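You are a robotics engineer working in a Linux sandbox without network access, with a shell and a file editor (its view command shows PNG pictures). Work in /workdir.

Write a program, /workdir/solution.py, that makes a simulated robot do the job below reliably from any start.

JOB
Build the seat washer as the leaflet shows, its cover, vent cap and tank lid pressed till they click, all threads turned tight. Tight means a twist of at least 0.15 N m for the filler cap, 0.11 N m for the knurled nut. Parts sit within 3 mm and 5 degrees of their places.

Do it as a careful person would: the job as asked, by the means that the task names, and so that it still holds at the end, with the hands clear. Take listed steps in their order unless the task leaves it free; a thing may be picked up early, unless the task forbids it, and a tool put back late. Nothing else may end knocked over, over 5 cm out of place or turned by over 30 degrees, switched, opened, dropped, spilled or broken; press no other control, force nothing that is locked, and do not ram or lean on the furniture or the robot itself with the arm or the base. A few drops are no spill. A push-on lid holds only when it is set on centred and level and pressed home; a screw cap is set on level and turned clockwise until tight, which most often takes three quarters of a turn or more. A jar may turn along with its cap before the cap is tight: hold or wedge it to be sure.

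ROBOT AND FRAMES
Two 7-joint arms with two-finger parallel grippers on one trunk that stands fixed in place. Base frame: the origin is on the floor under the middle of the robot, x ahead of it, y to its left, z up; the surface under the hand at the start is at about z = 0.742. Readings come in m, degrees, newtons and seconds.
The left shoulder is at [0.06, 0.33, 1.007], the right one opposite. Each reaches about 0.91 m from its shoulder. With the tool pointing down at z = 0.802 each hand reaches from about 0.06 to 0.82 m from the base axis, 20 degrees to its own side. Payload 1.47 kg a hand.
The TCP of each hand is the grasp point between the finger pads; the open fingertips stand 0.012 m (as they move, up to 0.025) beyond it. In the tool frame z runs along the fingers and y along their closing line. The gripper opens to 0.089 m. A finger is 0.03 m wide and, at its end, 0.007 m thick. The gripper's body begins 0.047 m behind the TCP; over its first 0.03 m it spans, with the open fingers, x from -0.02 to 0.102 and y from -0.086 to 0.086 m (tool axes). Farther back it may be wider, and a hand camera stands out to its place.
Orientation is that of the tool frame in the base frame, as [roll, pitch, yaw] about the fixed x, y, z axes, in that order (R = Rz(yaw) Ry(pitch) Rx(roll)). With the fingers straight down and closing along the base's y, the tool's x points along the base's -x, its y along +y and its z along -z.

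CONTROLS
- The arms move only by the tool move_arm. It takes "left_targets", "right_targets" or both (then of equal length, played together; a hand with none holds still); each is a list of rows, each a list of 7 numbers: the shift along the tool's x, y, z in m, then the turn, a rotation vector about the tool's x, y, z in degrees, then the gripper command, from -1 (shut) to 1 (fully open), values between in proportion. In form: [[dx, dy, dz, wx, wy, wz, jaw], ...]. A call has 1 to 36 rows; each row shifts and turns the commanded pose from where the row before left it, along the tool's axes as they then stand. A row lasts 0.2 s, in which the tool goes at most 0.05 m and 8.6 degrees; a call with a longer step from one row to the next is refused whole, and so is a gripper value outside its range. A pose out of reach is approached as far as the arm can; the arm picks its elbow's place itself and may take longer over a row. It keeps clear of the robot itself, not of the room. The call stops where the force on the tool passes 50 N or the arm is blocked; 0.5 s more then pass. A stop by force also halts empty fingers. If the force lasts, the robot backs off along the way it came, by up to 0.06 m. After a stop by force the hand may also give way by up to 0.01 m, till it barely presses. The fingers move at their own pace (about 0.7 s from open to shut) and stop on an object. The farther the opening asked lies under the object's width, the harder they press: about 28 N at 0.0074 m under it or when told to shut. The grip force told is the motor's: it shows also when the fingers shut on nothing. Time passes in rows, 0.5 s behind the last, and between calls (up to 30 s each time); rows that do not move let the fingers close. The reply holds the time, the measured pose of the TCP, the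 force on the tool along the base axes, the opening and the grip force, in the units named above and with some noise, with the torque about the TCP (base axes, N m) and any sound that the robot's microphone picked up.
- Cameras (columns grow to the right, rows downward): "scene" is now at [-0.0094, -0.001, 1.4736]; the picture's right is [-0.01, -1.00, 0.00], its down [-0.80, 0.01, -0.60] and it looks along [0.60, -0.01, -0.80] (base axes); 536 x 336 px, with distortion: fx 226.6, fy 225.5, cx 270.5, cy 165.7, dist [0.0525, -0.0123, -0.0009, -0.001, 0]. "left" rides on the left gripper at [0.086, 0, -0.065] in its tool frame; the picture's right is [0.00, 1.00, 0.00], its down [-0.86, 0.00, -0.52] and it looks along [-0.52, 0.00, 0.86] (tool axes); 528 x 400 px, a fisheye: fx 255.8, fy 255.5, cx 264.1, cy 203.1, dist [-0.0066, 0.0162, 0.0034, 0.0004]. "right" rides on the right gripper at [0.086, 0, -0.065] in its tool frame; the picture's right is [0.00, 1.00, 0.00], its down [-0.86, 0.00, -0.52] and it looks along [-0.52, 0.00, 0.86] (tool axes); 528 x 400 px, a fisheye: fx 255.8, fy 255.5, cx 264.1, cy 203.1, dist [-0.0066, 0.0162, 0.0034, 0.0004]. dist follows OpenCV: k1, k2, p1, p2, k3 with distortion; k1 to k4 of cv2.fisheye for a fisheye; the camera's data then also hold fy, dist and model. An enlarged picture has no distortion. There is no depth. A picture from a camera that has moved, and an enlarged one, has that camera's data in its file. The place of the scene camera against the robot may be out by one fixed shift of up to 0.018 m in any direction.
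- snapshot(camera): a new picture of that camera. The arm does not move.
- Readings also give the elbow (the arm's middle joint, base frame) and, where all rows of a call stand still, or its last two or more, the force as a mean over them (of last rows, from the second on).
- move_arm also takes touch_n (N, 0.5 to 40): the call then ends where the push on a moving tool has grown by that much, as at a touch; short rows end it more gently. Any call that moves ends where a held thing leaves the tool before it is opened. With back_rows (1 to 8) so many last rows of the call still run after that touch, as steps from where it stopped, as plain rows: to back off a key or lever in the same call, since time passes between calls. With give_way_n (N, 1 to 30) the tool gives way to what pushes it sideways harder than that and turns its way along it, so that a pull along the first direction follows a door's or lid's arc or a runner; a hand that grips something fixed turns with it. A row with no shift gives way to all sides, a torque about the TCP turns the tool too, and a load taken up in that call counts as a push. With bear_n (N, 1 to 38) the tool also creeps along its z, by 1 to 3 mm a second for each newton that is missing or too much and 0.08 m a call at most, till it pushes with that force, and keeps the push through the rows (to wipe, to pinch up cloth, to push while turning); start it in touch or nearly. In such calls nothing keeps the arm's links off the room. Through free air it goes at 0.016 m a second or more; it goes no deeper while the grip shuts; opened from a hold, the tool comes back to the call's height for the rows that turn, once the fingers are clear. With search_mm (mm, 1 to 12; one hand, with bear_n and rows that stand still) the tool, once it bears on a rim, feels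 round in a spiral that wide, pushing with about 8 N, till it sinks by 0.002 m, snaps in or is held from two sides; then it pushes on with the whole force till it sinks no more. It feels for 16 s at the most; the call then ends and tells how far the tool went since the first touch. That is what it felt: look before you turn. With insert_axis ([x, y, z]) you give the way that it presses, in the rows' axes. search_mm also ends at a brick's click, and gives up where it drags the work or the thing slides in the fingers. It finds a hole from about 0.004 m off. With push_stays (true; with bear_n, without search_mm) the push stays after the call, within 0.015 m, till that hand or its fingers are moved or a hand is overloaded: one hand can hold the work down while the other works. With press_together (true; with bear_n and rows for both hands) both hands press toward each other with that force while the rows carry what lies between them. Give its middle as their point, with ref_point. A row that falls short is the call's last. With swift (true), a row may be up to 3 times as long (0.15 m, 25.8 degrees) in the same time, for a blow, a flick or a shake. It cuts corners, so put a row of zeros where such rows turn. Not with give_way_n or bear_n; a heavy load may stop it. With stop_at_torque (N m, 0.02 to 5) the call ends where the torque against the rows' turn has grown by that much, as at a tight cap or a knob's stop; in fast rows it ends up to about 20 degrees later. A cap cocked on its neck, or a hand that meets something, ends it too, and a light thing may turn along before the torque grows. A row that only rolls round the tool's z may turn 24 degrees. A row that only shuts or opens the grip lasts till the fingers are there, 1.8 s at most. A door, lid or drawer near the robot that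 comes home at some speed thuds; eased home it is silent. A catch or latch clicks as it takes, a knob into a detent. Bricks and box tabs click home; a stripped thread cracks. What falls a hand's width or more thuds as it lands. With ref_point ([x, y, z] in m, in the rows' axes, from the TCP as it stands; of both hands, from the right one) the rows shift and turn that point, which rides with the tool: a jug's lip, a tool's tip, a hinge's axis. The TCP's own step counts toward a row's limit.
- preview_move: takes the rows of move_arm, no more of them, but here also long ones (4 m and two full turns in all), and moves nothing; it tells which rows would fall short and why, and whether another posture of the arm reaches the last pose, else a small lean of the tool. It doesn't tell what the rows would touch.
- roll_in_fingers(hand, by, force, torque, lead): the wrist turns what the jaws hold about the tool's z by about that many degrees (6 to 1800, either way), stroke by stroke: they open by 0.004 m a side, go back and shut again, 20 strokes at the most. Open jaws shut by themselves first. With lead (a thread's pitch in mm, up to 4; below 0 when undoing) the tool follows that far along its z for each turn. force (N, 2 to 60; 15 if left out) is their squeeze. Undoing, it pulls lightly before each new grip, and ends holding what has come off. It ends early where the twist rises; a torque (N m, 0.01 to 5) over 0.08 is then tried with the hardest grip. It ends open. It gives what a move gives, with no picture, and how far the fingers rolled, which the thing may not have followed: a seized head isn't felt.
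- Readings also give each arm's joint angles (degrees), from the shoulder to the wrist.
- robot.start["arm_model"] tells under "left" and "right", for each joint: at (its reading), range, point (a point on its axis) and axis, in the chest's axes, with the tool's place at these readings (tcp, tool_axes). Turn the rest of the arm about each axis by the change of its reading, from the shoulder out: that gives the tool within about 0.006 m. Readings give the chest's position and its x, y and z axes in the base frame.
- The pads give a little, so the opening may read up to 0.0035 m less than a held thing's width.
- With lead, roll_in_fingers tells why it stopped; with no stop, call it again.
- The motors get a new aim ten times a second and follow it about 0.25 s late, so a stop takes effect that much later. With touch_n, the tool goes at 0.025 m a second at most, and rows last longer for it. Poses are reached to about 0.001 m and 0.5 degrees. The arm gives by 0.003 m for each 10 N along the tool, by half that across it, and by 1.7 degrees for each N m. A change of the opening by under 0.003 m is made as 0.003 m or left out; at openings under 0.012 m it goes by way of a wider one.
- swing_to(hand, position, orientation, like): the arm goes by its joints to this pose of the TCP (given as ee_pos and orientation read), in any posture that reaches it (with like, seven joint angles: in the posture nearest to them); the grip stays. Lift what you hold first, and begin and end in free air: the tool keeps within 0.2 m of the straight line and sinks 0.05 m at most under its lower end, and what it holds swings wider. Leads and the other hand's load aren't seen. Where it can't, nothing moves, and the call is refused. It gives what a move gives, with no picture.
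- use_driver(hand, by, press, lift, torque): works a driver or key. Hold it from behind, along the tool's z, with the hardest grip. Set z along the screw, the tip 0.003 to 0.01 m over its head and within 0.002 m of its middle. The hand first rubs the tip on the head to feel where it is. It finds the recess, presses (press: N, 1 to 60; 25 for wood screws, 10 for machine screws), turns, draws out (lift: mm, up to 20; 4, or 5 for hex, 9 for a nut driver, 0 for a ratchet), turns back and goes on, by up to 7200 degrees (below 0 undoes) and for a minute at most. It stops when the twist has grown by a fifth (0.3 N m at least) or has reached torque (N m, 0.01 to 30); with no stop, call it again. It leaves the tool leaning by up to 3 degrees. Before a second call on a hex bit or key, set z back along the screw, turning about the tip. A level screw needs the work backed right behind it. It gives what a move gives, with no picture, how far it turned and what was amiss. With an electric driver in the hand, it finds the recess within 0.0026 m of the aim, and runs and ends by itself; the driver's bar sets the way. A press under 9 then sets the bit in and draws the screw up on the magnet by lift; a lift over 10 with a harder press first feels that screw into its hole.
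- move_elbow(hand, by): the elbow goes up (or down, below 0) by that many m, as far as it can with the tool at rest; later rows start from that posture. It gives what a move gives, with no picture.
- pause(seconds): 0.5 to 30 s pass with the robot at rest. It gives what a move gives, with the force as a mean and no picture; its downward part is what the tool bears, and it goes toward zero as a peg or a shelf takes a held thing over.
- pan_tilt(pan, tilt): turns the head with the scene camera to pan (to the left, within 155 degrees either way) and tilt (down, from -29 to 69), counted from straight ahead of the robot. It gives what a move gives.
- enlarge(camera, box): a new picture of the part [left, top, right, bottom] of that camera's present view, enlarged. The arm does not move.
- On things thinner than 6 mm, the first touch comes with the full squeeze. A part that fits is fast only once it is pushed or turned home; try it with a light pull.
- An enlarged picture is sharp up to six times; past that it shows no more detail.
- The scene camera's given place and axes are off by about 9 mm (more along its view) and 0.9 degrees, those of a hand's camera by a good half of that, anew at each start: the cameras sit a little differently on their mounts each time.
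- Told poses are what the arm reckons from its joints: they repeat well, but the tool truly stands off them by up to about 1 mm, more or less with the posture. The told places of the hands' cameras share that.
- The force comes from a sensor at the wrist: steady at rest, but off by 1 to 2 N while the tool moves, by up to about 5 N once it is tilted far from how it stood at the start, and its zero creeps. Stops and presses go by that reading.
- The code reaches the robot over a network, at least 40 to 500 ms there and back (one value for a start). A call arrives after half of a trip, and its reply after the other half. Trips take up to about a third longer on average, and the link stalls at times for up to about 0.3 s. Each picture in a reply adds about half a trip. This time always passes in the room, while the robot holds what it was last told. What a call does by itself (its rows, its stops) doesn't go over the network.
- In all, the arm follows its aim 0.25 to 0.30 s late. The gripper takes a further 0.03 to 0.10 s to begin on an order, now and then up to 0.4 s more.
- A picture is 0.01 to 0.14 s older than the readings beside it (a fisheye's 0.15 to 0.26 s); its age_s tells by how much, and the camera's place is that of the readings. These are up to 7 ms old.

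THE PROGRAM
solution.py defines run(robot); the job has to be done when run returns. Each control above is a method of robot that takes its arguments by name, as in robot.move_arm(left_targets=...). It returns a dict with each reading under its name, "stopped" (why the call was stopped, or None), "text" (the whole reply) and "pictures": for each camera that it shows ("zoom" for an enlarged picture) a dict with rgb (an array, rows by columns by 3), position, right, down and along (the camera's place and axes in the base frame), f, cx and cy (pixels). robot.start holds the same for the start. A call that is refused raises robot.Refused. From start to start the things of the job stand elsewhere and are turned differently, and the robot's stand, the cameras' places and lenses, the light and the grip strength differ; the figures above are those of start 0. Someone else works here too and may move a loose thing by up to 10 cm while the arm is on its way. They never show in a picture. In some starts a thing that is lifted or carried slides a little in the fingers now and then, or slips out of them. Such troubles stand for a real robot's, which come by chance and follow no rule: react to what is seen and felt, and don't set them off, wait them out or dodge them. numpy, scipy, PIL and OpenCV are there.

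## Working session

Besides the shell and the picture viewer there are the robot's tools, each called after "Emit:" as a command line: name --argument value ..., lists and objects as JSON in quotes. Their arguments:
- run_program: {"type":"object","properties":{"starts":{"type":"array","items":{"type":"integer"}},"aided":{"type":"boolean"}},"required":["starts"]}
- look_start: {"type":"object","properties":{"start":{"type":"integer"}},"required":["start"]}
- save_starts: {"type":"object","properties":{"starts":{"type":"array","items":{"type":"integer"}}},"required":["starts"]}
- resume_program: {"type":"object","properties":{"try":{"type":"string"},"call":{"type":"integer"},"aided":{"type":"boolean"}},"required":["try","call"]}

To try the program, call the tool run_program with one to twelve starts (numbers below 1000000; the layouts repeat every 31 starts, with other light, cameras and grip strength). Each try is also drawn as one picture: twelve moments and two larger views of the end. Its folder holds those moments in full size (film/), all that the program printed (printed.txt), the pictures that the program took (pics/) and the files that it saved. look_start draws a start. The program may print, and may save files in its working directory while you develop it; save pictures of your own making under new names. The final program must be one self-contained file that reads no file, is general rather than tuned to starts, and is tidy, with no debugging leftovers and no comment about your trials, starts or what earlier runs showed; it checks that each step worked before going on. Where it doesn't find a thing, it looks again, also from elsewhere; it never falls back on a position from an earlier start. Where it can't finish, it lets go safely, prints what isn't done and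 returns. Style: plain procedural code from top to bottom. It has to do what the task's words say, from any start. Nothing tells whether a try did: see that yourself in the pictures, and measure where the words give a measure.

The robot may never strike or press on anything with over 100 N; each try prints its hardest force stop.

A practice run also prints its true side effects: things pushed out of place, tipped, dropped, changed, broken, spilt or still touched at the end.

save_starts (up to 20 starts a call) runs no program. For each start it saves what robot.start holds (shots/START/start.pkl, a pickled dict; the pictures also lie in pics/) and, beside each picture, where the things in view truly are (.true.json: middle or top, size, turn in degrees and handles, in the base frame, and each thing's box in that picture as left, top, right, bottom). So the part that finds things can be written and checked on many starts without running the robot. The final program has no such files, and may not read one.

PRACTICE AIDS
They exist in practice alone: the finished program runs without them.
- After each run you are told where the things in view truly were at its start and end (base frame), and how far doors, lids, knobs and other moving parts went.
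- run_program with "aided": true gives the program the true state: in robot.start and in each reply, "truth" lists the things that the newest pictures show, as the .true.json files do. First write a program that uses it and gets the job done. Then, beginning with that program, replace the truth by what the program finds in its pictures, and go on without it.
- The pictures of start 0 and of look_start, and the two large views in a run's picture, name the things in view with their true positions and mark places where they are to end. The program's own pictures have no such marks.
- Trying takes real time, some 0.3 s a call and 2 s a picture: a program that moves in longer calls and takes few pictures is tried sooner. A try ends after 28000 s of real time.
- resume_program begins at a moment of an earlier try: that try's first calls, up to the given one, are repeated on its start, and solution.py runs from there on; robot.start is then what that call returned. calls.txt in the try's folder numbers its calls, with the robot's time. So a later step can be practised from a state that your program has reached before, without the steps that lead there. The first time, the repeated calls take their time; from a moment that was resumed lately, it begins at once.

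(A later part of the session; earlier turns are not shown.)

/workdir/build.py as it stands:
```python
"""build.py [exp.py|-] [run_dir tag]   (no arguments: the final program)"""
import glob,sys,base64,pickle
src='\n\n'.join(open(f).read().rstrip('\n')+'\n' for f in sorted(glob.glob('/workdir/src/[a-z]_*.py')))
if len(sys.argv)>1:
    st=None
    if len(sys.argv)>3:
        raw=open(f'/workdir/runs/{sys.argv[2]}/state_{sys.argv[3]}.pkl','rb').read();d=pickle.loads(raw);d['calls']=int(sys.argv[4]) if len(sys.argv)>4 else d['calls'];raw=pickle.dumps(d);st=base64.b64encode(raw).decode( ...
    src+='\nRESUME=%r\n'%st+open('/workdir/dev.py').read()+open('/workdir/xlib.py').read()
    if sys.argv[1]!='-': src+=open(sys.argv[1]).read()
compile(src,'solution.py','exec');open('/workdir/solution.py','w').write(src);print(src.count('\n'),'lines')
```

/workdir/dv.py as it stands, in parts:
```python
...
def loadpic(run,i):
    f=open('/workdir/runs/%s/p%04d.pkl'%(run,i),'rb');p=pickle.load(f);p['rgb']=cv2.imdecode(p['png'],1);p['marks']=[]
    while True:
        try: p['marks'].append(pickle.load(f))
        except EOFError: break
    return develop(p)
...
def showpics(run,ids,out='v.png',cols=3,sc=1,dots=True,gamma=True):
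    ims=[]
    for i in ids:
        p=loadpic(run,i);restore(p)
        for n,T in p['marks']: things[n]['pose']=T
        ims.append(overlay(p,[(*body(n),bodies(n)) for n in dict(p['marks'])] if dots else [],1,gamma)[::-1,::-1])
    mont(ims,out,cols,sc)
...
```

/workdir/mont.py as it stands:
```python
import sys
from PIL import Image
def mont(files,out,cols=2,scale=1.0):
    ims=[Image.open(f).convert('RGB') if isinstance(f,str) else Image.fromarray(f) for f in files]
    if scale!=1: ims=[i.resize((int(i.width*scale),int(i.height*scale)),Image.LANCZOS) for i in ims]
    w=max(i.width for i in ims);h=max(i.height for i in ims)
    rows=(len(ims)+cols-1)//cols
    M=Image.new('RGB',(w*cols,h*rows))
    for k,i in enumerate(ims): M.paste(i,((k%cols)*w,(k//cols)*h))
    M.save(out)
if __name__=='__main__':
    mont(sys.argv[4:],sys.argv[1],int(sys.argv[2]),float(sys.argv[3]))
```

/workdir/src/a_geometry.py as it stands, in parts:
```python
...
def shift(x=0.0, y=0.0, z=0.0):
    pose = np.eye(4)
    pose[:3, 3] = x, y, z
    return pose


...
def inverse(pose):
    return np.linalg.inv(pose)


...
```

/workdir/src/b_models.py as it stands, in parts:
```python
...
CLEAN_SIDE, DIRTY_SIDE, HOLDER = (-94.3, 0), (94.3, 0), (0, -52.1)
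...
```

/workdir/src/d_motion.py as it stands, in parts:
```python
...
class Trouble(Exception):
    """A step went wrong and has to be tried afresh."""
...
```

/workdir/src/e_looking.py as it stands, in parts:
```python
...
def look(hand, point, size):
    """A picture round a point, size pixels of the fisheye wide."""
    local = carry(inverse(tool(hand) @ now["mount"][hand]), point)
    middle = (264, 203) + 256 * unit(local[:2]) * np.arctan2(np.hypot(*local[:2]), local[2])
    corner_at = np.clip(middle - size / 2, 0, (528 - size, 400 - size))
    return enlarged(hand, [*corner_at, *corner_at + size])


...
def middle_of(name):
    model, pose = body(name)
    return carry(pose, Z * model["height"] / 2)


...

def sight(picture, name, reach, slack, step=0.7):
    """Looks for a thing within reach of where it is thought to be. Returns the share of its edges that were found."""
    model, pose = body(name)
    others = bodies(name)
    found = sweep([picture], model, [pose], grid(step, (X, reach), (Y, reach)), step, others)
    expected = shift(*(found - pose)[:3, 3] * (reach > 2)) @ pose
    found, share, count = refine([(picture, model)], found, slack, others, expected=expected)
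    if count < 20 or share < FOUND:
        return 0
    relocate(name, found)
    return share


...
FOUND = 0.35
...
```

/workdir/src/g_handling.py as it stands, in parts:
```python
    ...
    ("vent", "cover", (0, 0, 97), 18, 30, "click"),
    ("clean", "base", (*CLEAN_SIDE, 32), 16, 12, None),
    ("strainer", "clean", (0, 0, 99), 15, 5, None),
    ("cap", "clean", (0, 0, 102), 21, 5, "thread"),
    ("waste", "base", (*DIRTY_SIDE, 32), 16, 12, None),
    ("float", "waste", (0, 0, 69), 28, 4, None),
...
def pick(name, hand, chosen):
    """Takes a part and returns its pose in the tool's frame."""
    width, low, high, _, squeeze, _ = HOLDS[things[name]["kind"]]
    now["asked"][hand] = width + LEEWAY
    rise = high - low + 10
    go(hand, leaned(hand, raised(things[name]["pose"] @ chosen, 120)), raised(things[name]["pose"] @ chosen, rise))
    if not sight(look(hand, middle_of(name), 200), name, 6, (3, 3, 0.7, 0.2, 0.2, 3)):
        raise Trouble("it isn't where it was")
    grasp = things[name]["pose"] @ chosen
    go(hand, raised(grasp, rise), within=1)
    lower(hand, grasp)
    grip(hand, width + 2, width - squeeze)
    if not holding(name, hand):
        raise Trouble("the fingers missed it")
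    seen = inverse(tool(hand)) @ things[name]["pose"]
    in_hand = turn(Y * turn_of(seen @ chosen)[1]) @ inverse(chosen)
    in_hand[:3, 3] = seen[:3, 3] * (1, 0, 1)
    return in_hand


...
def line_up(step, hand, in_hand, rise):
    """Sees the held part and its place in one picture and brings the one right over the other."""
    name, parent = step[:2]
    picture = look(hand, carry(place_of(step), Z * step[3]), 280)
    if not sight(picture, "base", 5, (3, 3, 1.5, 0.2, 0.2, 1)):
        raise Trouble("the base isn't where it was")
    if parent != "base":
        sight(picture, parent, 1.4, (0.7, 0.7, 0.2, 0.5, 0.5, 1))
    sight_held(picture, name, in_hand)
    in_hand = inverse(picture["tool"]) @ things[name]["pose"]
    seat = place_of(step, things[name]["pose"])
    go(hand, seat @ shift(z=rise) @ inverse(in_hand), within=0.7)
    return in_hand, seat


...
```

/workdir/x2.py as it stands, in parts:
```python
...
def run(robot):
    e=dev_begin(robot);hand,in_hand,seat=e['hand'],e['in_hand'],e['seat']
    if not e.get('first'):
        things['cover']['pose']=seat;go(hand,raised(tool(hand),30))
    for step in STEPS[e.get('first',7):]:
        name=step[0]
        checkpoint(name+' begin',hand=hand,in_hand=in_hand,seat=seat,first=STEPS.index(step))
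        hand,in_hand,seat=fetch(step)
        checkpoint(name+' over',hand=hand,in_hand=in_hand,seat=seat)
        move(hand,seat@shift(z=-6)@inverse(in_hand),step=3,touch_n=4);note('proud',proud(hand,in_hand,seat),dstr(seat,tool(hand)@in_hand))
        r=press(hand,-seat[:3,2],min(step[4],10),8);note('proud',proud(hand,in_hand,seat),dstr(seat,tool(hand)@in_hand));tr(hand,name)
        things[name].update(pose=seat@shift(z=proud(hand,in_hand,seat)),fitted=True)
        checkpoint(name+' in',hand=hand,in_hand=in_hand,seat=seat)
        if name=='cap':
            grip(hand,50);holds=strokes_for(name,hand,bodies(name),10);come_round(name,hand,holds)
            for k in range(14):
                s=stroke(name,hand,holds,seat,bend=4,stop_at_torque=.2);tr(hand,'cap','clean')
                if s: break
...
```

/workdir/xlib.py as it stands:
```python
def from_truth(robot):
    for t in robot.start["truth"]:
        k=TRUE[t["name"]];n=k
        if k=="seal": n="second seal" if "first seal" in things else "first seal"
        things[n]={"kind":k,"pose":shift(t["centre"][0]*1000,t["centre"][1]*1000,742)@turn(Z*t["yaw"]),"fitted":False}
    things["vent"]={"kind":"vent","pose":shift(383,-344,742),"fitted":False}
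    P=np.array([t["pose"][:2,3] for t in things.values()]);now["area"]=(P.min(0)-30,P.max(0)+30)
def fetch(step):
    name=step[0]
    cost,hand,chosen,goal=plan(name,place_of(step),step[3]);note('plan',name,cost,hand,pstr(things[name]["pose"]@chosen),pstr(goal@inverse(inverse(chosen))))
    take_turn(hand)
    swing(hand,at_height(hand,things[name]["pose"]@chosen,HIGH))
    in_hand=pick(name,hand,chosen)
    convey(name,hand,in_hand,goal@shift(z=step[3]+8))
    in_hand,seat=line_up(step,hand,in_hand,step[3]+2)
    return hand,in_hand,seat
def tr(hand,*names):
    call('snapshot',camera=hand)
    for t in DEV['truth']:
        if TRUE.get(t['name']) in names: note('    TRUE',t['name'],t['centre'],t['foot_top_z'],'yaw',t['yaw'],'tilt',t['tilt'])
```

```bash
cd /workdir; cut -c1-220 runs/024_start0/log.txt | grep -v "swing\|F \[-\?0\.[0-9], -\?0\.[0-9], -\?0\.[0-9]\].*g [0-9.]* 0\.[0-9]" 
```

```text
=== checkpoint foam begin call 219
plan foam 16.47909200941446 right [ 396.   -238.    774.59] tilt 180.0 yaw -37.0 [586.25 -74.01 893.25] tilt 179.9 yaw 33.3
#223 picture right
   sight foam 0.92 d[ 0.83 -1.11  0.3 ] r[ 0.06 -0.09  0.  ] [ 396.83 -239.11  742.3 ] tilt 0.1 yaw -7.0
#227 451s move_ R 4  [396.7, -239.3, 799.2] F [0.9, -0.3, 0.4] Tz 0.01 g 40.0 1.6   
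#228 455s move_ R 15  [586.3, -74.1, 908.1] F [0.5, -0.2, 0.5] Tz 0.0 g 40.0 1.6 J[-5, 30, 38, 93, -20, 64, 6]  
#229 picture right
   sight base 0.85 d[ 0.06 -0.03 -0.05] r[ 0.    0.04 -0.11] [586.51 -73.95 740.6 ] tilt 0.1 yaw -86.8
   sight cover 0.86 d[0.45 0.36 0.08] r[ 0.28 -0.24 -0.  ] [586.95 -73.61 764.68] tilt 0.4 yaw -56.8
   held foam 0.98 d[-0.12 -0.01  0.66] r[ 0.44 -0.05  0.64]
#231 458s move_ R 3  [586.1, -74.4, 903.3] F [0.5, -0.3, 0.4] Tz 0.0 g 40.0 1.6   
=== checkpoint foam over call 231
#232 460s move_ R 6 {'touch_n': 4} [585.9, -74.3, 894.8] F [0.7, -0.2, 1.2] Tz 0.0 g 39.5 0.9  stopped in row 5 (right hand): TOUCH 
proud 1.7665113409168498 d[-0.4  -0.31  1.76] r[-0.01 -0.11 -0.  ]
#233 463s move_ R 8 {'bear_n': 5, 'insert_axis': [-0.0, -0.01, 1.0]} [586.0, -74.3, 894.7] F [-1.2, -1.6, 5.5] Tz 0.05 g 40.0 1.2   
proud 1.6653660956748126 d[-0.29 -0.23  1.66] r[ 0.13 -0.14  0.1 ]
    TRUE foam filter [0.586, -0.073, 0.872] [0.862, 0.882] yaw 65.0 tilt 2
=== checkpoint foam in call 234
    TRUE foam filter [0.586, -0.073, 0.871] [0.862, 0.88] yaw 66.0 tilt 0
#238 picture right
   sight foam 0.79 d[1.18 0.6  0.9 ] r[ 0.03 -0.28 -0.  ] [587.65 -73.54 863.25] tilt 0.7 yaw 62.5
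rel foam [ 0.14  1.33 98.56]
=== checkpoint vent begin call 238
plan vent 9.123443178340368 right [ 383.   -344.    767.26] tilt 180.0 yaw 45.0 [586.35 -74.27 886.93] tilt 179.6 yaw 33.2
#242 picture right
   sight vent 0.96 d[-0.79  0.54  1.28] r[ 0.11 -0.12  0.  ] [ 382.21 -343.46  743.28] tilt 0.2 yaw 0.0
#245 481s move_ R 5  [382.0, -343.6, 768.9] F [0.6, -0.4, 0.5] Tz 0.01 g 58.5 27.1   
#246 482s move_ R 4  [381.8, -343.5, 794.0] F [0.8, -0.3, 0.3] Tz 0.01 g 58.5 27.7   
#247 486s move_ R 15  [587.2, -75.6, 913.4] F [0.5, -0.1, 0.6] Tz 0.01 g 58.5 27.3 J[44, 26, -22, 94, 11, 62, -14]  
#248 picture right
   sight base 0.87 d[0.14 0.3  0.09] r[0.   0.03 0.06] [586.65 -73.65 740.69] tilt 0.0 yaw -86.8
   sight cover 0.87 d[-0.06 -0.05 -0.02] r[-0.   -0.04 -0.  ] [587.03 -73.36 764.75] tilt 0.4 yaw -56.8
   held vent 0.92 d[0.1  0.08 0.08] r[ 0.19  0.27 -0.  ]
#249 488s move_ R 3  [586.1, -73.7, 908.2] F [0.5, -0.2, 0.5] Tz 0.01 g 58.5 27.6   
#250 489s move_ R 3  [586.1, -74.6, 906.8] F [0.6, -0.1, 0.3] Tz 0.01 g 58.5 27.4   
#251 491s move_ R 3  [586.1, -73.4, 906.8] F [0.5, -0.2, 0.2] Tz 0.01 g 58.5 27.3   
#252 492s move_ R 3  [585.9, -74.5, 907.7] F [0.8, -0.2, 0.3] Tz 0.01 g 58.5 27.6   
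=== checkpoint vent over call 252
#253 494s move_ R 9 {'touch_n': 4} [586.5, -74.1, 890.5] F [0.8, -0.2, 1.3] Tz 0.01 g 58.5 27.3 J[44, 27, -22, 96, 11, 59, -14] stopped in row 8 (right hand): TOUCH 
proud 3.0541710548957326 d[ 0.4  -0.02  3.06] r[ 0.25 -0.22  0.  ]
#254 497s move_ R 8 {'bear_n': 10, 'insert_axis': [-0.0, -0.0, 1.0]} [587.4, -73.8, 890.0] F [-1.2, -1.5, 9.5] Tz 0.01 g 58.5 27.6   
proud 2.5492603148122726 d[1.38 0.33 2.56] r[ 0.36 -0.39  0.  ]
=== checkpoint vent in call 255
#259 504s move_ R 8 {'touch_n': 4} [586.4, -74.4, 911.7] F [0.7, 0.1, 1.0] Tz 0.0 g 30.5 0.1  stopped in row 7 (right hand): TOUCH 
#260 506s move_ R 6 {'bear_n': 12, 'insert_axis': [-0.01, 0.0, 1.0]} [586.7, -74.3, 911.2] F [-2.6, -1.8, 11.6] Tz 0.01 g 30.5 0.8   
pushed 12 [ 0.4  -0.15  0.13] []
#261 508s move_ R 6 {'bear_n': 20, 'insert_axis': [-0.01, 0.0, 1.0]} [588.8, -76.4, 909.1] F [-4.3, -4.4, 19.8] Tz -0.01 g 31.9 3.0   {'heard': 'snap'}
pushed 20 [ 2.5  -2.25 -1.97] []
#264 picture right
   sight vent 0.95 d[1.16 0.39 0.04] r[ 0.3 -0.5 -0. ] [587.69 -73.51 864.33] tilt 1.0 yaw -11.9
rel vent [ 0.31  1.18 99.58]
=== checkpoint clean begin call 264
plan clean 14.034503747349934 left [646.84 149.25 832.82] tilt 172.0 yaw -12.0 [580.12  20.35 863.57] tilt 172.0 yaw 3.2
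#269 picture left
   sight clean 0.75 d[-0.34  0.57 -1.68] r[ 0.36 -0.01 -0.26] [647.66 149.57 740.32] tilt 0.4 yaw 77.7
#272 529s move_ L 5  [646.7, 149.1, 831.2] F [0.2, -0.2, 0.5] Tz 0.0 g 58.8 28.0   
#273 530s move_ L 4  [647.2, 149.2, 855.7] F [0.2, 0.2, -0.9] Tz -0.01 g 58.8 27.1   
#274 534s move_ L 13  [580.4, 20.3, 887.6] F [0.2, -0.2, -0.9] Tz -0.01 g 58.8 27.4 J[30, 26, 2, 98, -8, 50, 40]  
#275 picture left
   sight base 0.68 d[-1.66  0.15  0.16] r[0.09 0.17 0.09] [584.99 -73.5  740.86] tilt 0.2 yaw -86.7
   held clean 0.8 d[-0.92 -0.17  0.21] r[ 0.05 -0.28  0.1 ]
#276 536s move_ L 3  [579.1, 20.4, 882.5] F [0.1, -0.3, -0.9] Tz 0.0 g 58.8 27.3   
=== checkpoint clean over call 276
#277 538s move_ L 9 {'touch_n': 4} [579.8, 20.3, 864.2] F [0.2, 0.6, 0.7] Tz -0.07 g 58.8 27.4 J[30, 27, 2, 100, -8, 47, 40] stopped in row 9 (left hand): TOUCH 
proud -0.10253403081458146 d[ 0.3  -0.25 -0.1 ] r[-0.18  0.08 -0.13]
#278 540s move_ L 8 {'bear_n': 10, 'insert_axis': [-0.14, -0.0, 0.99]} [580.0, 20.2, 864.1] F [-1.0, 1.8, 8.4] Tz -0.1 g 58.8 27.4   
proud -0.2022313492674357 d[ 0.35 -0.36 -0.2 ] r[-0.19  0.18 -0.13]
    TRUE clean tank [0.581, 0.02, 0.832] [0.775, 0.889] yaw 93.0 tilt 0
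=== checkpoint clean in call 279
    TRUE clean tank [0.581, 0.02, 0.832] [0.775, 0.889] yaw 93.0 tilt 0
#283 picture left
   sight clean 0.79 d[-0.34 -0.6  -0.73] r[-0.3   0.24  0.16] [579.26  19.96 772.15] tilt 0.4 yaw 93.5
rel clean [-93.72  -0.38  31.07]
=== checkpoint strainer begin call 283
plan strainer 27.193335766819274 right [697.82  17.82 784.29] tilt 172.0 yaw 45.0 [577.67  18.68 913.47] tilt 172.4 yaw 33.5
#288 picture right
   sight strainer 0.97 d[ 1.53 -0.39  0.86] r[-0.07  0.03 -0.  ] [701.53  19.61 742.86] tilt 0.1 yaw -45.0
#292 563s move_ R 5  [699.6, 16.6, 785.1] F [0.3, -0.2, 0.5] Tz 0.01 g 30.8 16.2   
#293 565s move_ R 4  [700.0, 17.3, 810.5] F [0.4, -0.1, 0.1] Tz 0.01 g 30.8 15.8   
#294 568s move_ R 10  [576.4, 18.8, 936.0] F [0.6, 0.0, 0.6] Tz 0.01 g 30.8 16.5 J[35, 26, -1, 90, 0, 57, 0]  
#295 picture right
   sight base 0.88 d[ 1.68 -0.03  0.35] r[-0.08  0.31 -0.12] [586.67 -73.53 741.21] tilt 0.5 yaw -86.8
   sight clean 0.61 d[ 0.14 -0.42  0.17] r[ 0.37 -0.41 -0.3 ] [581.44  19.57 772.57] tilt 0.3 yaw 93.1
   held strainer 0.97 d[ 0.01  0.18 -0.05] r[-0.14  0.2  -0.07]
#296 570s move_ R 3  [579.8, 17.0, 930.3] F [0.5, 0.2, 0.4] Tz 0.0 g 30.8 16.9   
#297 571s move_ R 3  [579.9, 17.9, 931.4] F [0.6, 0.0, 0.4] Tz 0.01 g 30.8 16.6   
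#298 572s move_ R 3  [579.0, 16.8, 930.8] F [0.7, -0.1, 0.4] Tz 0.01 g 30.8 15.7   
#299 574s move_ R 3  [579.6, 17.9, 930.6] F [0.6, -0.2, 0.5] Tz 0.01 g 30.8 16.7   
=== checkpoint strainer over call 299
#300 576s move_ R 8 {'touch_n': 4} [579.6, 18.3, 917.0] F [0.4, -0.2, 1.0] Tz 0.01 g 30.8 16.4  stopped in row 8 (right hand): TOUCH 
proud 3.22514712282225 d[0.26 0.79 3.23] r[-0.06  0.07 -0.01]
#301 579s move_ R 8 {'bear_n': 5, 'insert_axis': [-0.13, 0.0, 0.99]} [579.8, 18.5, 916.9] F [0.1, -0.6, 5.7] Tz 0.01 g 30.8 16.5   
proud 3.1376189860596924 d[0.58 1.07 3.14] r[ 0.05 -0.1  -0.01]
    TRUE strainer [0.581, 0.021, 0.885] [0.874, 0.897] yaw -56.0 tilt 0
=== checkpoint strainer in call 302
    TRUE strainer [0.581, 0.021, 0.885] [0.874, 0.897] yaw -56.0 tilt 0
#306 picture right
   sight strainer 0.89 d[0.53 1.28 1.05] r[ 0.35  0.08 -0.  ] [582.49  20.64 875.76] tilt 0.6 yaw -56.5
rel strainer [  1.25  -0.59 103.19]
=== checkpoint cap begin call 306
plan cap 13.44524397907933 left [594.   249.   770.82] tilt 180.0 yaw -55.0 [582.11  19.3  903.38] tilt 179.7 yaw -71.9
#311 picture left
   sight cap 0.56 d[ 0.09 -1.77 -0.44] r[-0.08  0.12 -0.02] [594.09 247.23 741.56] tilt 0.1 yaw -25.0
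#315 602s move_ L 5  [594.4, 247.0, 771.2] F [-0.1, 0.2, 2.7] Tz -0.01 g 42.8 27.8   
#316 604s move_ L 4  [594.3, 247.0, 795.7] F [0.5, -0.4, -0.5] Tz -0.02 g 42.8 28.1   
#317 607s move_ L 13  [582.4, 18.0, 932.2] F [0.5, -0.2, -0.5] Tz -0.02 g 42.8 27.4 J[22, 29, 11, 83, -6, 68, -38]  
#318 picture left
   sight base 0 d[0. 0. 0.] r[0. 0. 0.] [586.67 -73.53 741.21] tilt 0.5 yaw -86.8
```

```bash
cd /workdir; python3 -c "
from dv import *
showpics('024_start0',[229,248,275,295,311,318],cols=3,sc=0.75)
print(loadpic('024_start0',318)['rgb'].shape)"
```

```text
(528, 528, 3)
```

View /workdir/v.png

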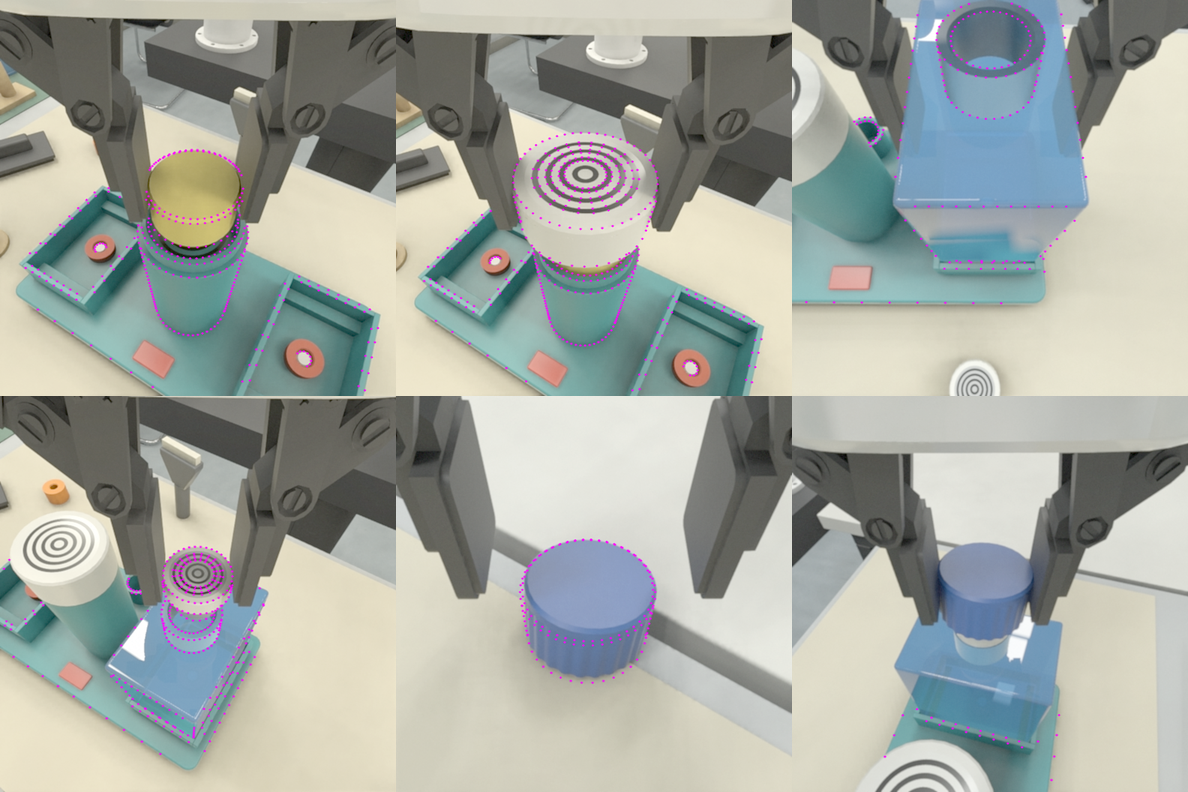

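```bash
cd /workdir
python3 - <<'E'
def sub(f,a,b):
    s=open(f).read();assert a in s,(f,a);open(f,'w').write(s.replace(a,b))
sub('src/g_handling.py','''    if not sight(picture, "base", 5, (3, 3, 1.5, 0.2, 0.2, 1)):
        raise Trouble("the base isn't where it was")
    if parent != "base":
        sight(picture, parent, 1.4, (0.7, 0.7, 0.2, 0.5, 0.5, 1))
''','''    base_seen = sight(picture, "base", 5, (3, 3, 1.5, 0.2, 0.2, 1))
    parent_seen = parent != "base" and sight(picture, parent, 2, (1, 1, 0.2, 0.5, 0.5, 1))
    if not base_seen and not parent_seen:
        raise Trouble("the base isn't where it was")
''')
sub('src/g_handling.py','''    if not sight(look(hand, middle_of(name), 200), name, 6, (3, 3, 0.7, 0.2, 0.2, 3)):
        raise Trouble("it isn't where it was")
''','''    picture = look(hand, middle_of(name), 200)
    share = sight(picture, name, 6, (3, 3, 0.7, 0.2, 0.2, 3))
    if not sight(picture, name, 3, (3, 3, 1, 6, 6, 3), least=share + 0.1) and not share:
        raise Trouble("it isn't where it was")
''')
sub('src/e_looking.py','def sight(picture, name, reach, slack, step=0.7):','def sight(picture, name, reach, slack, least=0, step=0.7):')
sub('src/e_looking.py','share < FOUND:','share < max(least, FOUND):')
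sub('src/g_handling.py','(*CLEAN_SIDE, 32)','(*CLEAN_SIDE, 32.7)')
sub('src/g_handling.py','(*DIRTY_SIDE, 32)','(*DIRTY_SIDE, 32.7)')
sub('x2.py',"seat@shift(z=-6)@inverse(in_hand),step=3","seat@shift(z=-12)@inverse(in_hand),step=3")
E
python3 build.py x2.py 024_start0 cap_begin
```

```text
resume at call 306
1095 lines
```

Emit:
resume_program --try "024_start0" --call 306 --aided true

```text
start 0: the program ran to its end; ended at 937 s after 186 calls; force stops 0; side effects: none; picture: runs/025_start0/film.png
truly, at the start (base frame, m): washer base middle [0.586, -0.073, 0.766], turned -87.0 degrees; tank seal middle [0.382, -0.011, 0.746], turned -57.0 degrees; tank seal middle [0.521, 0.136, 0.746], turned -7.0 degrees; clean tank middle [0.648, 0.149, 0.799], turned 78.0 degrees; strainer middle [0.7, 0.02, 0.753], turned -45.0 degrees; waste tank middle [0.664, -0.361, 0.79], turned 71.0 degrees; float middle [0.462, -0.286, 0.751], turned -85.0 degrees; motor boot middle [0.453, 0.106, 0.76], turned 82.0 degrees; motor middle [0.463, -0.093, 0.782], turned 117.0 degrees; impeller middle [0.462, 0.031, 0.748], turned 106.0 degrees; foam filter middle [0.396, -0.238, 0.751], turned -7.0 degrees; brush nozzle middle [0.39, -0.122, 0.786], turned 82.0 degrees; filler cap middle [0.594, 0.249, 0.754], turned -25.0 degrees; tank lid middle [0.54, -0.373, 0.756], turned -117.0 degrees; knurled nut middle [0.415, 0.21, 0.748], turned 31.0 degrees; motor cover middle [0.458, -0.165, 0.794], turned -95.0 degrees
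truly, at the end (base frame, m): washer base middle [0.586, -0.073, 0.766], turned -87.0 degrees; clean tank middle [0.58, 0.021, 0.832], turned 94.0 degrees; waste tank middle [0.592, -0.166, 0.823], turned 93.0 degrees; brush nozzle middle [0.534, -0.076, 0.81], turned -87.0 degrees; filler cap middle [0.58, 0.021, 0.889], turned -51.0 degrees; tank lid middle [0.592, -0.166, 0.878], turned -86.0 degrees; motor cover middle [0.586, -0.073, 0.818], turned -56.0 degrees; vent cap middle [0.586, -0.073, 0.874], turned -75.0 degrees; dip tube middle [0.45, -0.5, 0.814], turned -90.0 degrees; trigger head middle [0.538, -0.5, 0.783], turned 0.0 degrees; roller handle middle [0.66, -0.5, 0.826], turned -90.0 degrees; caddy middle [0.535, -0.665, 0.766], turned -90.0 degrees
```

```bash
cd /workdir; cut -c1-200 runs/025_start0/log.txt | grep -v "swing\|move_ . 3  \|picture\|swift\|checkp" 
```

```text
plan cap 13.44524397907933 left [594.   249.   770.82] tilt 180.0 yaw -55.0 [582.11  19.3  903.38] tilt 179.7 yaw -71.9
#310 593s move_ L 8  [594.8, 248.3, 798.9] F [0.6, -0.2, -0.1] Tz -0.01 g 55.7 0.1   
   sight cap 0.53 d[ 0.23 -1.55 -0.63] r[-0.08  0.15 -0.02] [594.23 247.45 741.37] tilt 0.2 yaw -25.0
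   sight cap 0.64 d[-0.83  0.03 -0.54] r[-4.51  1.75  0.  ] [593.4  247.48 740.83] tilt 5.0 yaw -25.0
#313 597s move_ L 8 {'touch_n': 5} [594.6, 250.3, 768.9] F [0.5, 0.1, -0.1] Tz -0.02 g 55.7 0.0   
#314 600s move_ L 5  [594.6, 250.3, 769.2] F [0.4, -0.1, -0.1] Tz -0.02 g 42.0 27.6   
#315 601s move_ L 4  [594.9, 250.2, 794.1] F [0.5, -0.2, -0.2] Tz -0.02 g 42.0 27.3   
#316 605s move_ L 13  [581.2, 18.8, 931.8] F [0.6, -0.3, -0.4] Tz -0.01 g 42.0 27.5 J[22, 29, 12, 84, -6, 68, -37]  
   sight base 0 d[0. 0. 0.] r[0. 0. 0.] [586.67 -73.53 741.21] tilt 0.5 yaw -86.8
   sight clean 0.67 d[-0.73  1.44 -0.36] r[-0.51 -0.65 -0.39] [580.72  21.01 772.21] tilt 0.5 yaw 92.7
   held cap 0.62 d[ 0.47 -0.04  0.07] r[-0.36 -0.25 -0.01]
#319 608s move_ L 12 {'touch_n': 4} [579.2, 22.9, 922.8] F [0.5, -0.1, -0.3] Tz -0.01 g 42.0 27.3 J[21, 28, 12, 88, -6, 65, -38] stopped in row 3 (left hand): TOUCH 
proud 20.016436021038544 d[-0.27  0.28 20.01] r[0.14 0.13 0.  ]
#320 610s move_ L 8 {'bear_n': 5, 'insert_axis': [-0.0, 0.0, 1.0]} [579.9, 21.8, 913.9] F [0.8, -1.2, 4.4] Tz 0.0 g 42.0 27.5   
proud 11.10582108320159 d[ 0.35 -0.9  11.11] r[-0.02  0.29 -0.  ]
    TRUE filler cap [0.58, 0.022, 0.898] [0.886, 0.911] yaw -42.0 tilt 1
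#326 624s move_ L 25 {'stop_at_torque': 0.2} [579.8, 21.9, 913.9] F [-0.3, -1.2, 0.5] Tz -0.01 g 42.0 27.1 J[21, 29, 12, 88, -6, 64, -36]  
    TRUE clean tank [0.581, 0.021, 0.832] [0.775, 0.889] yaw 93.0 tilt 0
    TRUE filler cap [0.581, 0.021, 0.897] [0.885, 0.909] yaw -131.0 tilt 0
#332 638s move_ L 25 {'stop_at_torque': 0.2} [579.7, 21.8, 913.0] F [0.7, -0.7, -0.1] Tz 0.0 g 42.0 27.0 J[20, 29, 13, 88, -6, 64, -36]  
    TRUE clean tank [0.58, 0.021, 0.832] [0.775, 0.889] yaw 93.0 tilt 0
    TRUE filler cap [0.58, 0.021, 0.896] [0.884, 0.908] yaw 139.0 tilt 0
#338 651s move_ L 25 {'stop_at_torque': 0.2} [579.9, 22.1, 912.2] F [0.6, -0.6, -0.1] Tz 0.0 g 42.0 27.0 J[22, 29, 12, 88, -6, 63, -36]  
    TRUE clean tank [0.58, 0.021, 0.832] [0.775, 0.889] yaw 93.0 tilt 0
    TRUE filler cap [0.58, 0.021, 0.896] [0.884, 0.908] yaw 49.0 tilt 0
#344 664s move_ L 25 {'stop_at_torque': 0.2} [580.1, 21.7, 911.4] F [1.0, -0.3, 4.2] Tz 0.02 g 42.0 27.5 J[21, 29, 13, 88, -6, 64, -36]  
    TRUE clean tank [0.58, 0.022, 0.832] [0.775, 0.889] yaw 93.0 tilt 0
    TRUE filler cap [0.58, 0.022, 0.895] [0.883, 0.907] yaw -41.0 tilt 0
#350 678s move_ L 25 {'stop_at_torque': 0.2} [579.7, 21.9, 910.7] F [0.2, -0.3, -0.4] Tz 0.0 g 42.0 27.4 J[20, 29, 13, 88, -7, 63, -36]  
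    TRUE clean tank [0.581, 0.021, 0.832] [0.775, 0.889] yaw 93.0 tilt 0
    TRUE filler cap [0.581, 0.021, 0.894] [0.882, 0.906] yaw -130.0 tilt 0
#356 691s move_ L 25 {'stop_at_torque': 0.2} [579.8, 21.6, 909.7] F [0.0, -0.2, -0.1] Tz 0.0 g 42.0 27.1 J[20, 29, 14, 88, -7, 63, -36]  
    TRUE clean tank [0.58, 0.021, 0.832] [0.775, 0.889] yaw 93.0 tilt 0
    TRUE filler cap [0.58, 0.021, 0.893] [0.881, 0.905] yaw 140.0 tilt 0
#362 704s move_ L 25 {'stop_at_torque': 0.2} [580.1, 21.7, 909.1] F [0.9, -0.3, 4.1] Tz 0.01 g 42.0 27.3 J[19, 30, 14, 88, -8, 64, -36]  
    TRUE clean tank [0.58, 0.021, 0.832] [0.775, 0.889] yaw 93.0 tilt 0
    TRUE filler cap [0.58, 0.021, 0.893] [0.881, 0.905] yaw 51.0 tilt 0
#368 717s move_ L 25 {'stop_at_torque': 0.2} [580.2, 21.4, 908.0] F [0.2, -0.7, -0.2] Tz 0.01 g 42.0 27.4 J[18, 29, 15, 88, -7, 63, -35]  
    TRUE clean tank [0.581, 0.021, 0.832] [0.775, 0.889] yaw 93.0 tilt 0
    TRUE filler cap [0.581, 0.021, 0.892] [0.88, 0.904] yaw -38.0 tilt 0
#374 731s move_ L 25 {'stop_at_torque': 0.2} [580.0, 21.7, 907.9] F [1.0, -1.1, 3.2] Tz 0.02 g 42.0 27.3 J[18, 30, 16, 88, -8, 64, -35]  
    TRUE clean tank [0.58, 0.021, 0.832] [0.775, 0.889] yaw 93.0 tilt 0
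    TRUE filler cap [0.58, 0.021, 0.891] [0.879, 0.903] yaw -128.0 tilt 0
#380 744s move_ L 25 {'stop_at_torque': 0.2} [579.9, 22.1, 907.2] F [0.5, -2.0, -0.1] Tz 0.01 g 42.0 27.3 J[18, 30, 16, 88, -8, 63, -35]  
    TRUE clean tank [0.58, 0.022, 0.832] [0.775, 0.889] yaw 93.0 tilt 0
    TRUE filler cap [0.58, 0.022, 0.89] [0.878, 0.902] yaw 143.0 tilt 0
#386 756s move_ L 25 {'stop_at_torque': 0.2} [579.9, 22.4, 906.0] F [0.5, -0.6, -0.6] Tz -0.02 g 42.0 27.1 J[18, 29, 16, 89, -8, 62, -35]  
    TRUE clean tank [0.581, 0.022, 0.832] [0.775, 0.889] yaw 93.0 tilt 0
    TRUE filler cap [0.581, 0.022, 0.89] [0.878, 0.902] yaw 53.0 tilt 0
#392 770s move_ L 25 {'stop_at_torque': 0.2} [579.8, 22.4, 905.7] F [-0.1, -0.5, -0.2] Tz 0.01 g 42.0 27.6 J[18, 30, 16, 88, -9, 63, -35]  
    TRUE clean tank [0.58, 0.021, 0.832] [0.775, 0.889] yaw 93.0 tilt 0
    TRUE filler cap [0.58, 0.021, 0.889] [0.877, 0.901] yaw -37.0 tilt 0
#399 780s move_ L 25 {'stop_at_torque': 0.2} [580.3, 21.9, 906.0] F [1.3, -0.6, 0.6] Tz -0.14 g 41.7 27.3 J[27, 28, 4, 89, -2, 62, 36] stopped in row 6 (left hand): the torque grew by the amount asked
    TRUE clean tank [0.58, 0.021, 0.832] [0.775, 0.889] yaw 94.0 tilt 0
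    TRUE filler cap [0.58, 0.021, 0.889] [0.877, 0.901] yaw -51.0 tilt 0
#403 785s move_ L 5  [579.9, 21.0, 941.2] F [0.3, -0.2, -0.3] Tz 0.0 g 49.6 0.0   
    TRUE filler cap [0.58, 0.021, 0.889] [0.877, 0.901] yaw -51.0 tilt 0
   sight cap 0.68 d[ 0.18 -1.26  0.25] r[ 0.51 -0.64  0.  ] [580.25  20.47 875.81] tilt 1.0 yaw -41.9
rel cap [ -1.27  -0.12 103.6 ]
plan waste 15.596585167685 right [ 664.   -361.    833.14] tilt 180.0 yaw -19.0 [ 592.96 -167.78  864.92] tilt 179.5 yaw 3.2
#406 788s move_ L 4  [579.8, 21.3, 992.0] F [0.3, 0.1, -0.2] Tz 0.0 g 49.6 0.1   
#409 795s move_ R 5  [663.0, -361.6, 869.0] F [0.7, 0.1, 0.3] Tz 0.0 g 72.8 0.2   
   sight waste 0.87 d[-0.7  -0.94 -1.49] r[-0.01 -0.01 -0.02] [ 663.3  -361.94  740.51] tilt 0.0 yaw 71.0
   sight waste 0 d[0. 0. 0.] r[-0. -0. -0.] [ 663.3  -361.94  740.51] tilt 0.0 yaw 71.0
#412 799s move_ R 10 {'touch_n': 5} [663.5, -361.3, 830.6] F [0.2, -0.3, 0.5] Tz 0.01 g 72.8 0.1 J[-3, 34, 0, 93, 0, 53, 16]  
#413 801s move_ R 5  [663.4, -361.6, 830.9] F [0.0, -0.4, 0.6] Tz 0.01 g 58.5 27.6   
#414 803s move_ R 4  [663.7, -361.6, 856.0] F [0.3, -0.1, -0.6] Tz 0.0 g 58.5 27.6   
#415 807s move_ R 14  [592.7, -167.7, 888.8] F [0.4, -0.2, -0.6] Tz 0.0 g 58.5 27.0 J[10, 21, 8, 103, -3, 57, 16]  
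   sight base 0.72 d[-0.06 -0.17 -0.83] r[-0.24 -0.22  0.01] [586.61 -73.7  740.38] tilt 0.3 yaw -86.8
   held waste 0.82 d[ 0.19 -0.14 -0.19] r[0.05 0.03 0.07]
#419 811s move_ R 11 {'touch_n': 4} [592.6, -167.4, 877.7] F [-0.3, 0.1, 0.2] Tz 0.02 g 58.5 27.7 J[10, 22, 8, 103, -4, 55, 16] stopped in row 3 (right hand): TOUCH 
proud 14.137664002700376 d[-0.17 -0.19 14.14] r[-0.19  0.29  0.11]
#420 814s move_ R 8 {'bear_n': 10, 'insert_axis': [0.0, -0.0, 1.0]} [592.0, -167.4, 864.4] F [-6.5, -1.9, 8.8] Tz -0.08 g 58.5 27.4   
proud 0.8345332213839356 d[-0.31  0.15  0.84] r[ 0.02 -0.   -0.09]
    TRUE waste tank [0.592, -0.167, 0.823] [0.775, 0.872] yaw 93.0 tilt 1
#423 818s move_ R 5  [592.5, -167.5, 894.7] F [0.4, -0.3, 0.2] Tz 0.0 g 67.5 0.0   
    TRUE waste tank [0.592, -0.167, 0.823] [0.775, 0.871] yaw 93.0 tilt 0
   sight waste 0.87 d[-0.71  0.11 -0.58] r[ 0.28  0.13 -0.06] [ 591.34 -167.63  773.62] tilt 0.4 yaw 93.2
rel waste [94.15 -0.7  32.95]
plan float 7.991156206181524 right [ 462.   -286.    771.78] tilt 180.0 yaw -10.0 [ 592.   -167.78  872.4 ] tilt 179.6 yaw 93.2
#426 821s move_ R 5  [592.5, -166.3, 991.8] F [0.3, -0.2, 0.2] Tz 0.0 g 67.5 0.1   
#428 827s move_ R 8  [462.5, -287.0, 795.1] F [0.2, -0.1, 0.4] Tz 0.0 g 43.7 0.0   
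   sight float 0.9 d[ 0.33 -0.85 -0.34] r[ 0.03  0.07 -0.  ] [ 462.33 -286.85  741.66] tilt 0.1 yaw -85.0
   sight float 0 d[0. 0. 0.] r[ 0. -0. -0.] [ 462.33 -286.85  741.66] tilt 0.1 yaw -85.0
#431 831s move_ R 7 {'touch_n': 5} [461.8, -287.4, 771.6] F [0.3, -0.2, 0.4] Tz 0.01 g 43.7 0.0   
#432 833s move_ R 5  [461.8, -287.4, 771.7] F [0.2, -0.1, 0.3] Tz 0.0 g 28.3 13.6   
#433 834s move_ R 4  [461.8, -287.5, 796.7] F [0.2, -0.3, -0.1] Tz 0.0 g 28.3 14.1   
#434 839s move_ R 20  [592.3, -169.0, 908.7] F [0.1, 0.1, 0.2] Tz 0.01 g 28.3 13.5 J[8, 20, 10, 102, -3, 59, -74]  
   sight base 0.96 d[-0.12 -0.03  0.29] r[0.02 0.04 0.01] [586.49 -73.73 740.67] tilt 0.3 yaw -86.8
   sight waste 0.81 d[ 1.06 -1.42 -0.36] r[-0.37 -0.25  0.04] [ 592.31 -169.09  773.51] tilt 0.3 yaw 93.2
   held float 0.95 d[-0.76 -0.04 -0.03] r[ 0.08 -0.16  0.  ]
#437 845s move_ R 15 {'touch_n': 4} [593.1, -168.0, 870.3] F [0.3, 0.0, 1.1] Tz 0.01 g 28.3 13.3 J[11, 23, 7, 104, -3, 54, -74] stopped in row 14 (right hand): TOUCH 
proud -2.2061936152978205 d[ 0.35  0.37 -2.21] r[-0.1   0.29 -0.  ]
#438 847s move_ R 8 {'bear_n': 4, 'insert_axis': [-0.0, 0.0, 1.0]} [592.7, -167.9, 870.3] F [-0.8, -0.4, 3.7] Tz 0.0 g 28.3 13.6   
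proud -2.207151796679341 d[ 0.    0.48 -2.21] r[-0.09  0.19 -0.1 ]
    TRUE float [0.592, -0.167, 0.85] [0.841, 0.859] yaw 20.0 tilt 0
#441 851s move_ R 5  [591.9, -168.1, 902.4] F [0.3, 0.0, 0.1] Tz 0.0 g 38.1 0.1   
    TRUE float [0.592, -0.167, 0.85] [0.841, 0.859] yaw 21.0 tilt 0
   sight float 0.85 d[0.34 2.58 2.08] r[ 0.52 -0.02 -0.  ] [ 592.85 -166.21  842.38] tilt 0.3 yaw 18.1
rel float [ 2.55 -0.47 68.88]
plan lid 14.757490299893856 right [ 540.   -373.    778.07] tilt 180.0 yaw -27.0 [ 592.69 -168.52  899.58] tilt 179.7 yaw 3.2
#444 853s move_ R 4  [592.5, -168.6, 993.0] F [0.3, -0.2, 0.1] Tz 0.0 g 38.1 0.1   
#446 858s move_ R 8  [539.8, -372.7, 804.7] F [-0.2, 0.1, 0.5] Tz 0.0 g 28.0 0.1   
   sight lid 0.8 d[-0.02 -0.02  0.35] r[ 0.14  0.3  -0.15] [ 539.98 -373.02  742.35] tilt 0.3 yaw -117.1
   sight lid 0 d[0. 0. 0.] r[-0.  0.  0.] [ 539.98 -373.02  742.35] tilt 0.3 yaw -117.1
#449 863s move_ R 8 {'touch_n': 5} [540.2, -372.9, 778.9] F [-0.2, 0.1, 3.1] Tz -0.01 g 28.0 0.4   
#450 865s move_ R 5  [540.3, -373.0, 779.2] F [-0.1, 0.2, 3.1] Tz 0.01 g 16.0 24.6   
#451 866s move_ R 4  [540.5, -373.0, 802.9] F [0.1, -0.1, -0.1] Tz 0.01 g 16.0 25.4   
#452 870s move_ R 12  [592.4, -167.8, 914.1] F [0.2, 0.3, -0.2] Tz 0.01 g 16.0 25.4 J[14, 19, 3, 101, -2, 60, 15]  
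   sight base 0.71 d[-0.09  0.18  0.71] r[-0.07  0.18  0.05] [586.41 -73.55 741.38] tilt 0.5 yaw -86.7
   sight waste 0.81 d[-1.39  1.    0.  ] r[ 0.09  0.36 -0.02] [ 591.04 -167.86  774.33] tilt 0.8 yaw 93.2
   held lid 0.84 d[ 1.13 -0.01  0.31] r[ 0.27  0.67 -0.  ]
#456 875s move_ R 7 {'touch_n': 4} [591.9, -166.9, 903.3] F [-0.4, 0.0, 1.0] Tz 0.0 g 16.0 25.2  stopped in row 4 (right hand): TOUCH 
proud 1.8075445333818152 d[-0.05  0.49  1.81] r[ 0.27 -0.05  0.17]
#457 877s move_ R 8 {'bear_n': 10, 'insert_axis': [0.01, -0.0, 1.0]} [592.8, -166.8, 902.6] F [-2.8, -0.3, 9.1] Tz 0.0 g 16.0 24.8   
proud 1.124902065727042 d[1.11 0.67 1.11] r[ 0.39 -0.44  0.26]
    TRUE tank lid [0.592, -0.166, 0.879] [0.865, 0.894] yaw -87.0 tilt 1
#460 881s move_ R 5  [592.0, -167.0, 931.4] F [0.1, -0.1, 0.1] Tz 0.0 g 22.1 0.0   
#462 885s move_ R 7 {'touch_n': 4} [594.1, -166.4, 903.1] F [0.4, 0.0, 1.2] Tz 0.0 g 22.1 0.1  stopped in row 6 (right hand): TOUCH 
#463 887s move_ R 6 {'bear_n': 12, 'insert_axis': [0.01, -0.0, 1.0]} [594.3, -166.6, 902.5] F [-1.9, -0.2, 11.4] Tz -0.03 g 22.1 0.0   
pushed 12 [1.7  0.74 2.69] []
#464 888s move_ R 6 {'bear_n': 20, 'insert_axis': [0.01, 0.0, 1.0]} [594.0, -166.3, 901.4] F [-7.0, -1.7, 19.9] Tz -0.03 g 22.4 1.1   {'heard': 'snap'}
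pushed 20 [1.4  1.04 1.59] []
#465 890s move_ R 5  [593.6, -167.5, 923.5] F [0.3, 0.2, 0.1] Tz 0.0 g 22.1 0.0   
    TRUE tank lid [0.592, -0.166, 0.878] [0.865, 0.892] yaw -86.0 tilt 0
   sight lid 0.79 d[ 0.02  0.55 -0.99] r[0.76 0.5  0.48] [ 592.19 -166.94  864.46] tilt 1.3 yaw -86.3
rel lid [ 0.55 -0.07 90.14]
plan nozzle 16.06910470969306 left [ 390.   -122.    826.04] tilt 180.0 yaw -8.0 [535.28 -76.08 849.85] tilt 179.5 yaw -176.7
#468 893s move_ R 4  [592.9, -167.0, 992.0] F [0.4, 0.3, 0.0] Tz 0.0 g 22.1 0.1   
#471 902s move_ L 7  [390.4, -122.3, 854.9] F [-0.3, 0.3, -0.7] Tz -0.02 g 67.5 0.1   
   sight nozzle 0.87 d[-1.38 -0.27 -1.5 ] r[-0.04  0.38  0.57] [ 388.62 -122.27  740.5 ] tilt 0.4 yaw 82.6
   sight nozzle 0 d[0. 0. 0.] r[ 0. -0.  0.] [ 388.62 -122.27  740.5 ] tilt 0.4 yaw 82.6
#474 907s move_ L 8 {'touch_n': 5} [389.3, -122.7, 823.9] F [0.0, 0.1, -0.5] Tz -0.02 g 67.5 0.1   
#475 909s move_ L 5  [389.1, -122.9, 824.3] F [0.1, 0.4, -0.7] Tz -0.02 g 53.5 21.7   
#476 910s move_ L 4  [388.9, -123.1, 849.8] F [0.3, 0.6, -1.0] Tz -0.02 g 53.5 22.2   
#477 917s move_ L 30  [535.2, -74.8, 879.6] F [0.2, 0.3, -1.0] Tz -0.02 g 53.5 21.6 J[25, 36, 21, 83, -13, 63, -129]  
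   sight base 0.76 d[-0.1   0.36 -2.06] r[ 0.01 -0.2   0.  ] [586.31 -73.19 739.32] tilt 0.4 yaw -86.7
   held nozzle 0.68 d[ 0.86 -0.6  -0.1 ] r[ 0.53  0.25 -0.2 ]
#483 925s move_ L 13 {'touch_n': 4} [535.5, -75.6, 867.2] F [-0.6, 0.7, -1.1] Tz -0.02 g 53.5 22.1 J[25, 37, 20, 84, -14, 62, -128] stopped in row 4 (left hand): TOUCH 
proud 19.912739729084365 d[ 0.22  0.12 19.91] r[-0.11 -0.01 -0.08]
#484 927s move_ L 8 {'bear_n': 8, 'insert_axis': [0.01, -0.01, 1.0]} [535.3, -75.6, 854.6] F [0.2, 0.4, -1.0] Tz -0.02 g 53.5 22.4   
proud 7.311455144315687 d[ 0.18 -0.02  7.31] r[-0.21 -0.12 -0.09]
    TRUE brush nozzle [0.534, -0.076, 0.816] [0.772, 0.861] yaw -87.0 tilt 1
#487 931s move_ L 5  [535.9, -76.1, 890.5] F [-0.1, 0.2, -0.8] Tz -0.02 g 62.4 0.2   
    TRUE brush nozzle [0.534, -0.076, 0.81] [0.766, 0.854] yaw -87.0 tilt 0
   sight nozzle 0.47 d[-3.69  0.09 -0.54] r[1.46 1.9  0.89] [530.75 -75.96 770.35] tilt 2.5 yaw -85.8
rel nozzle [ -0.3  -55.78  30.75]
#490 934s move_ L 5  [535.6, -76.2, 991.5] F [0.1, 0.1, -0.7] Tz -0.02 g 62.4 0.1   
```

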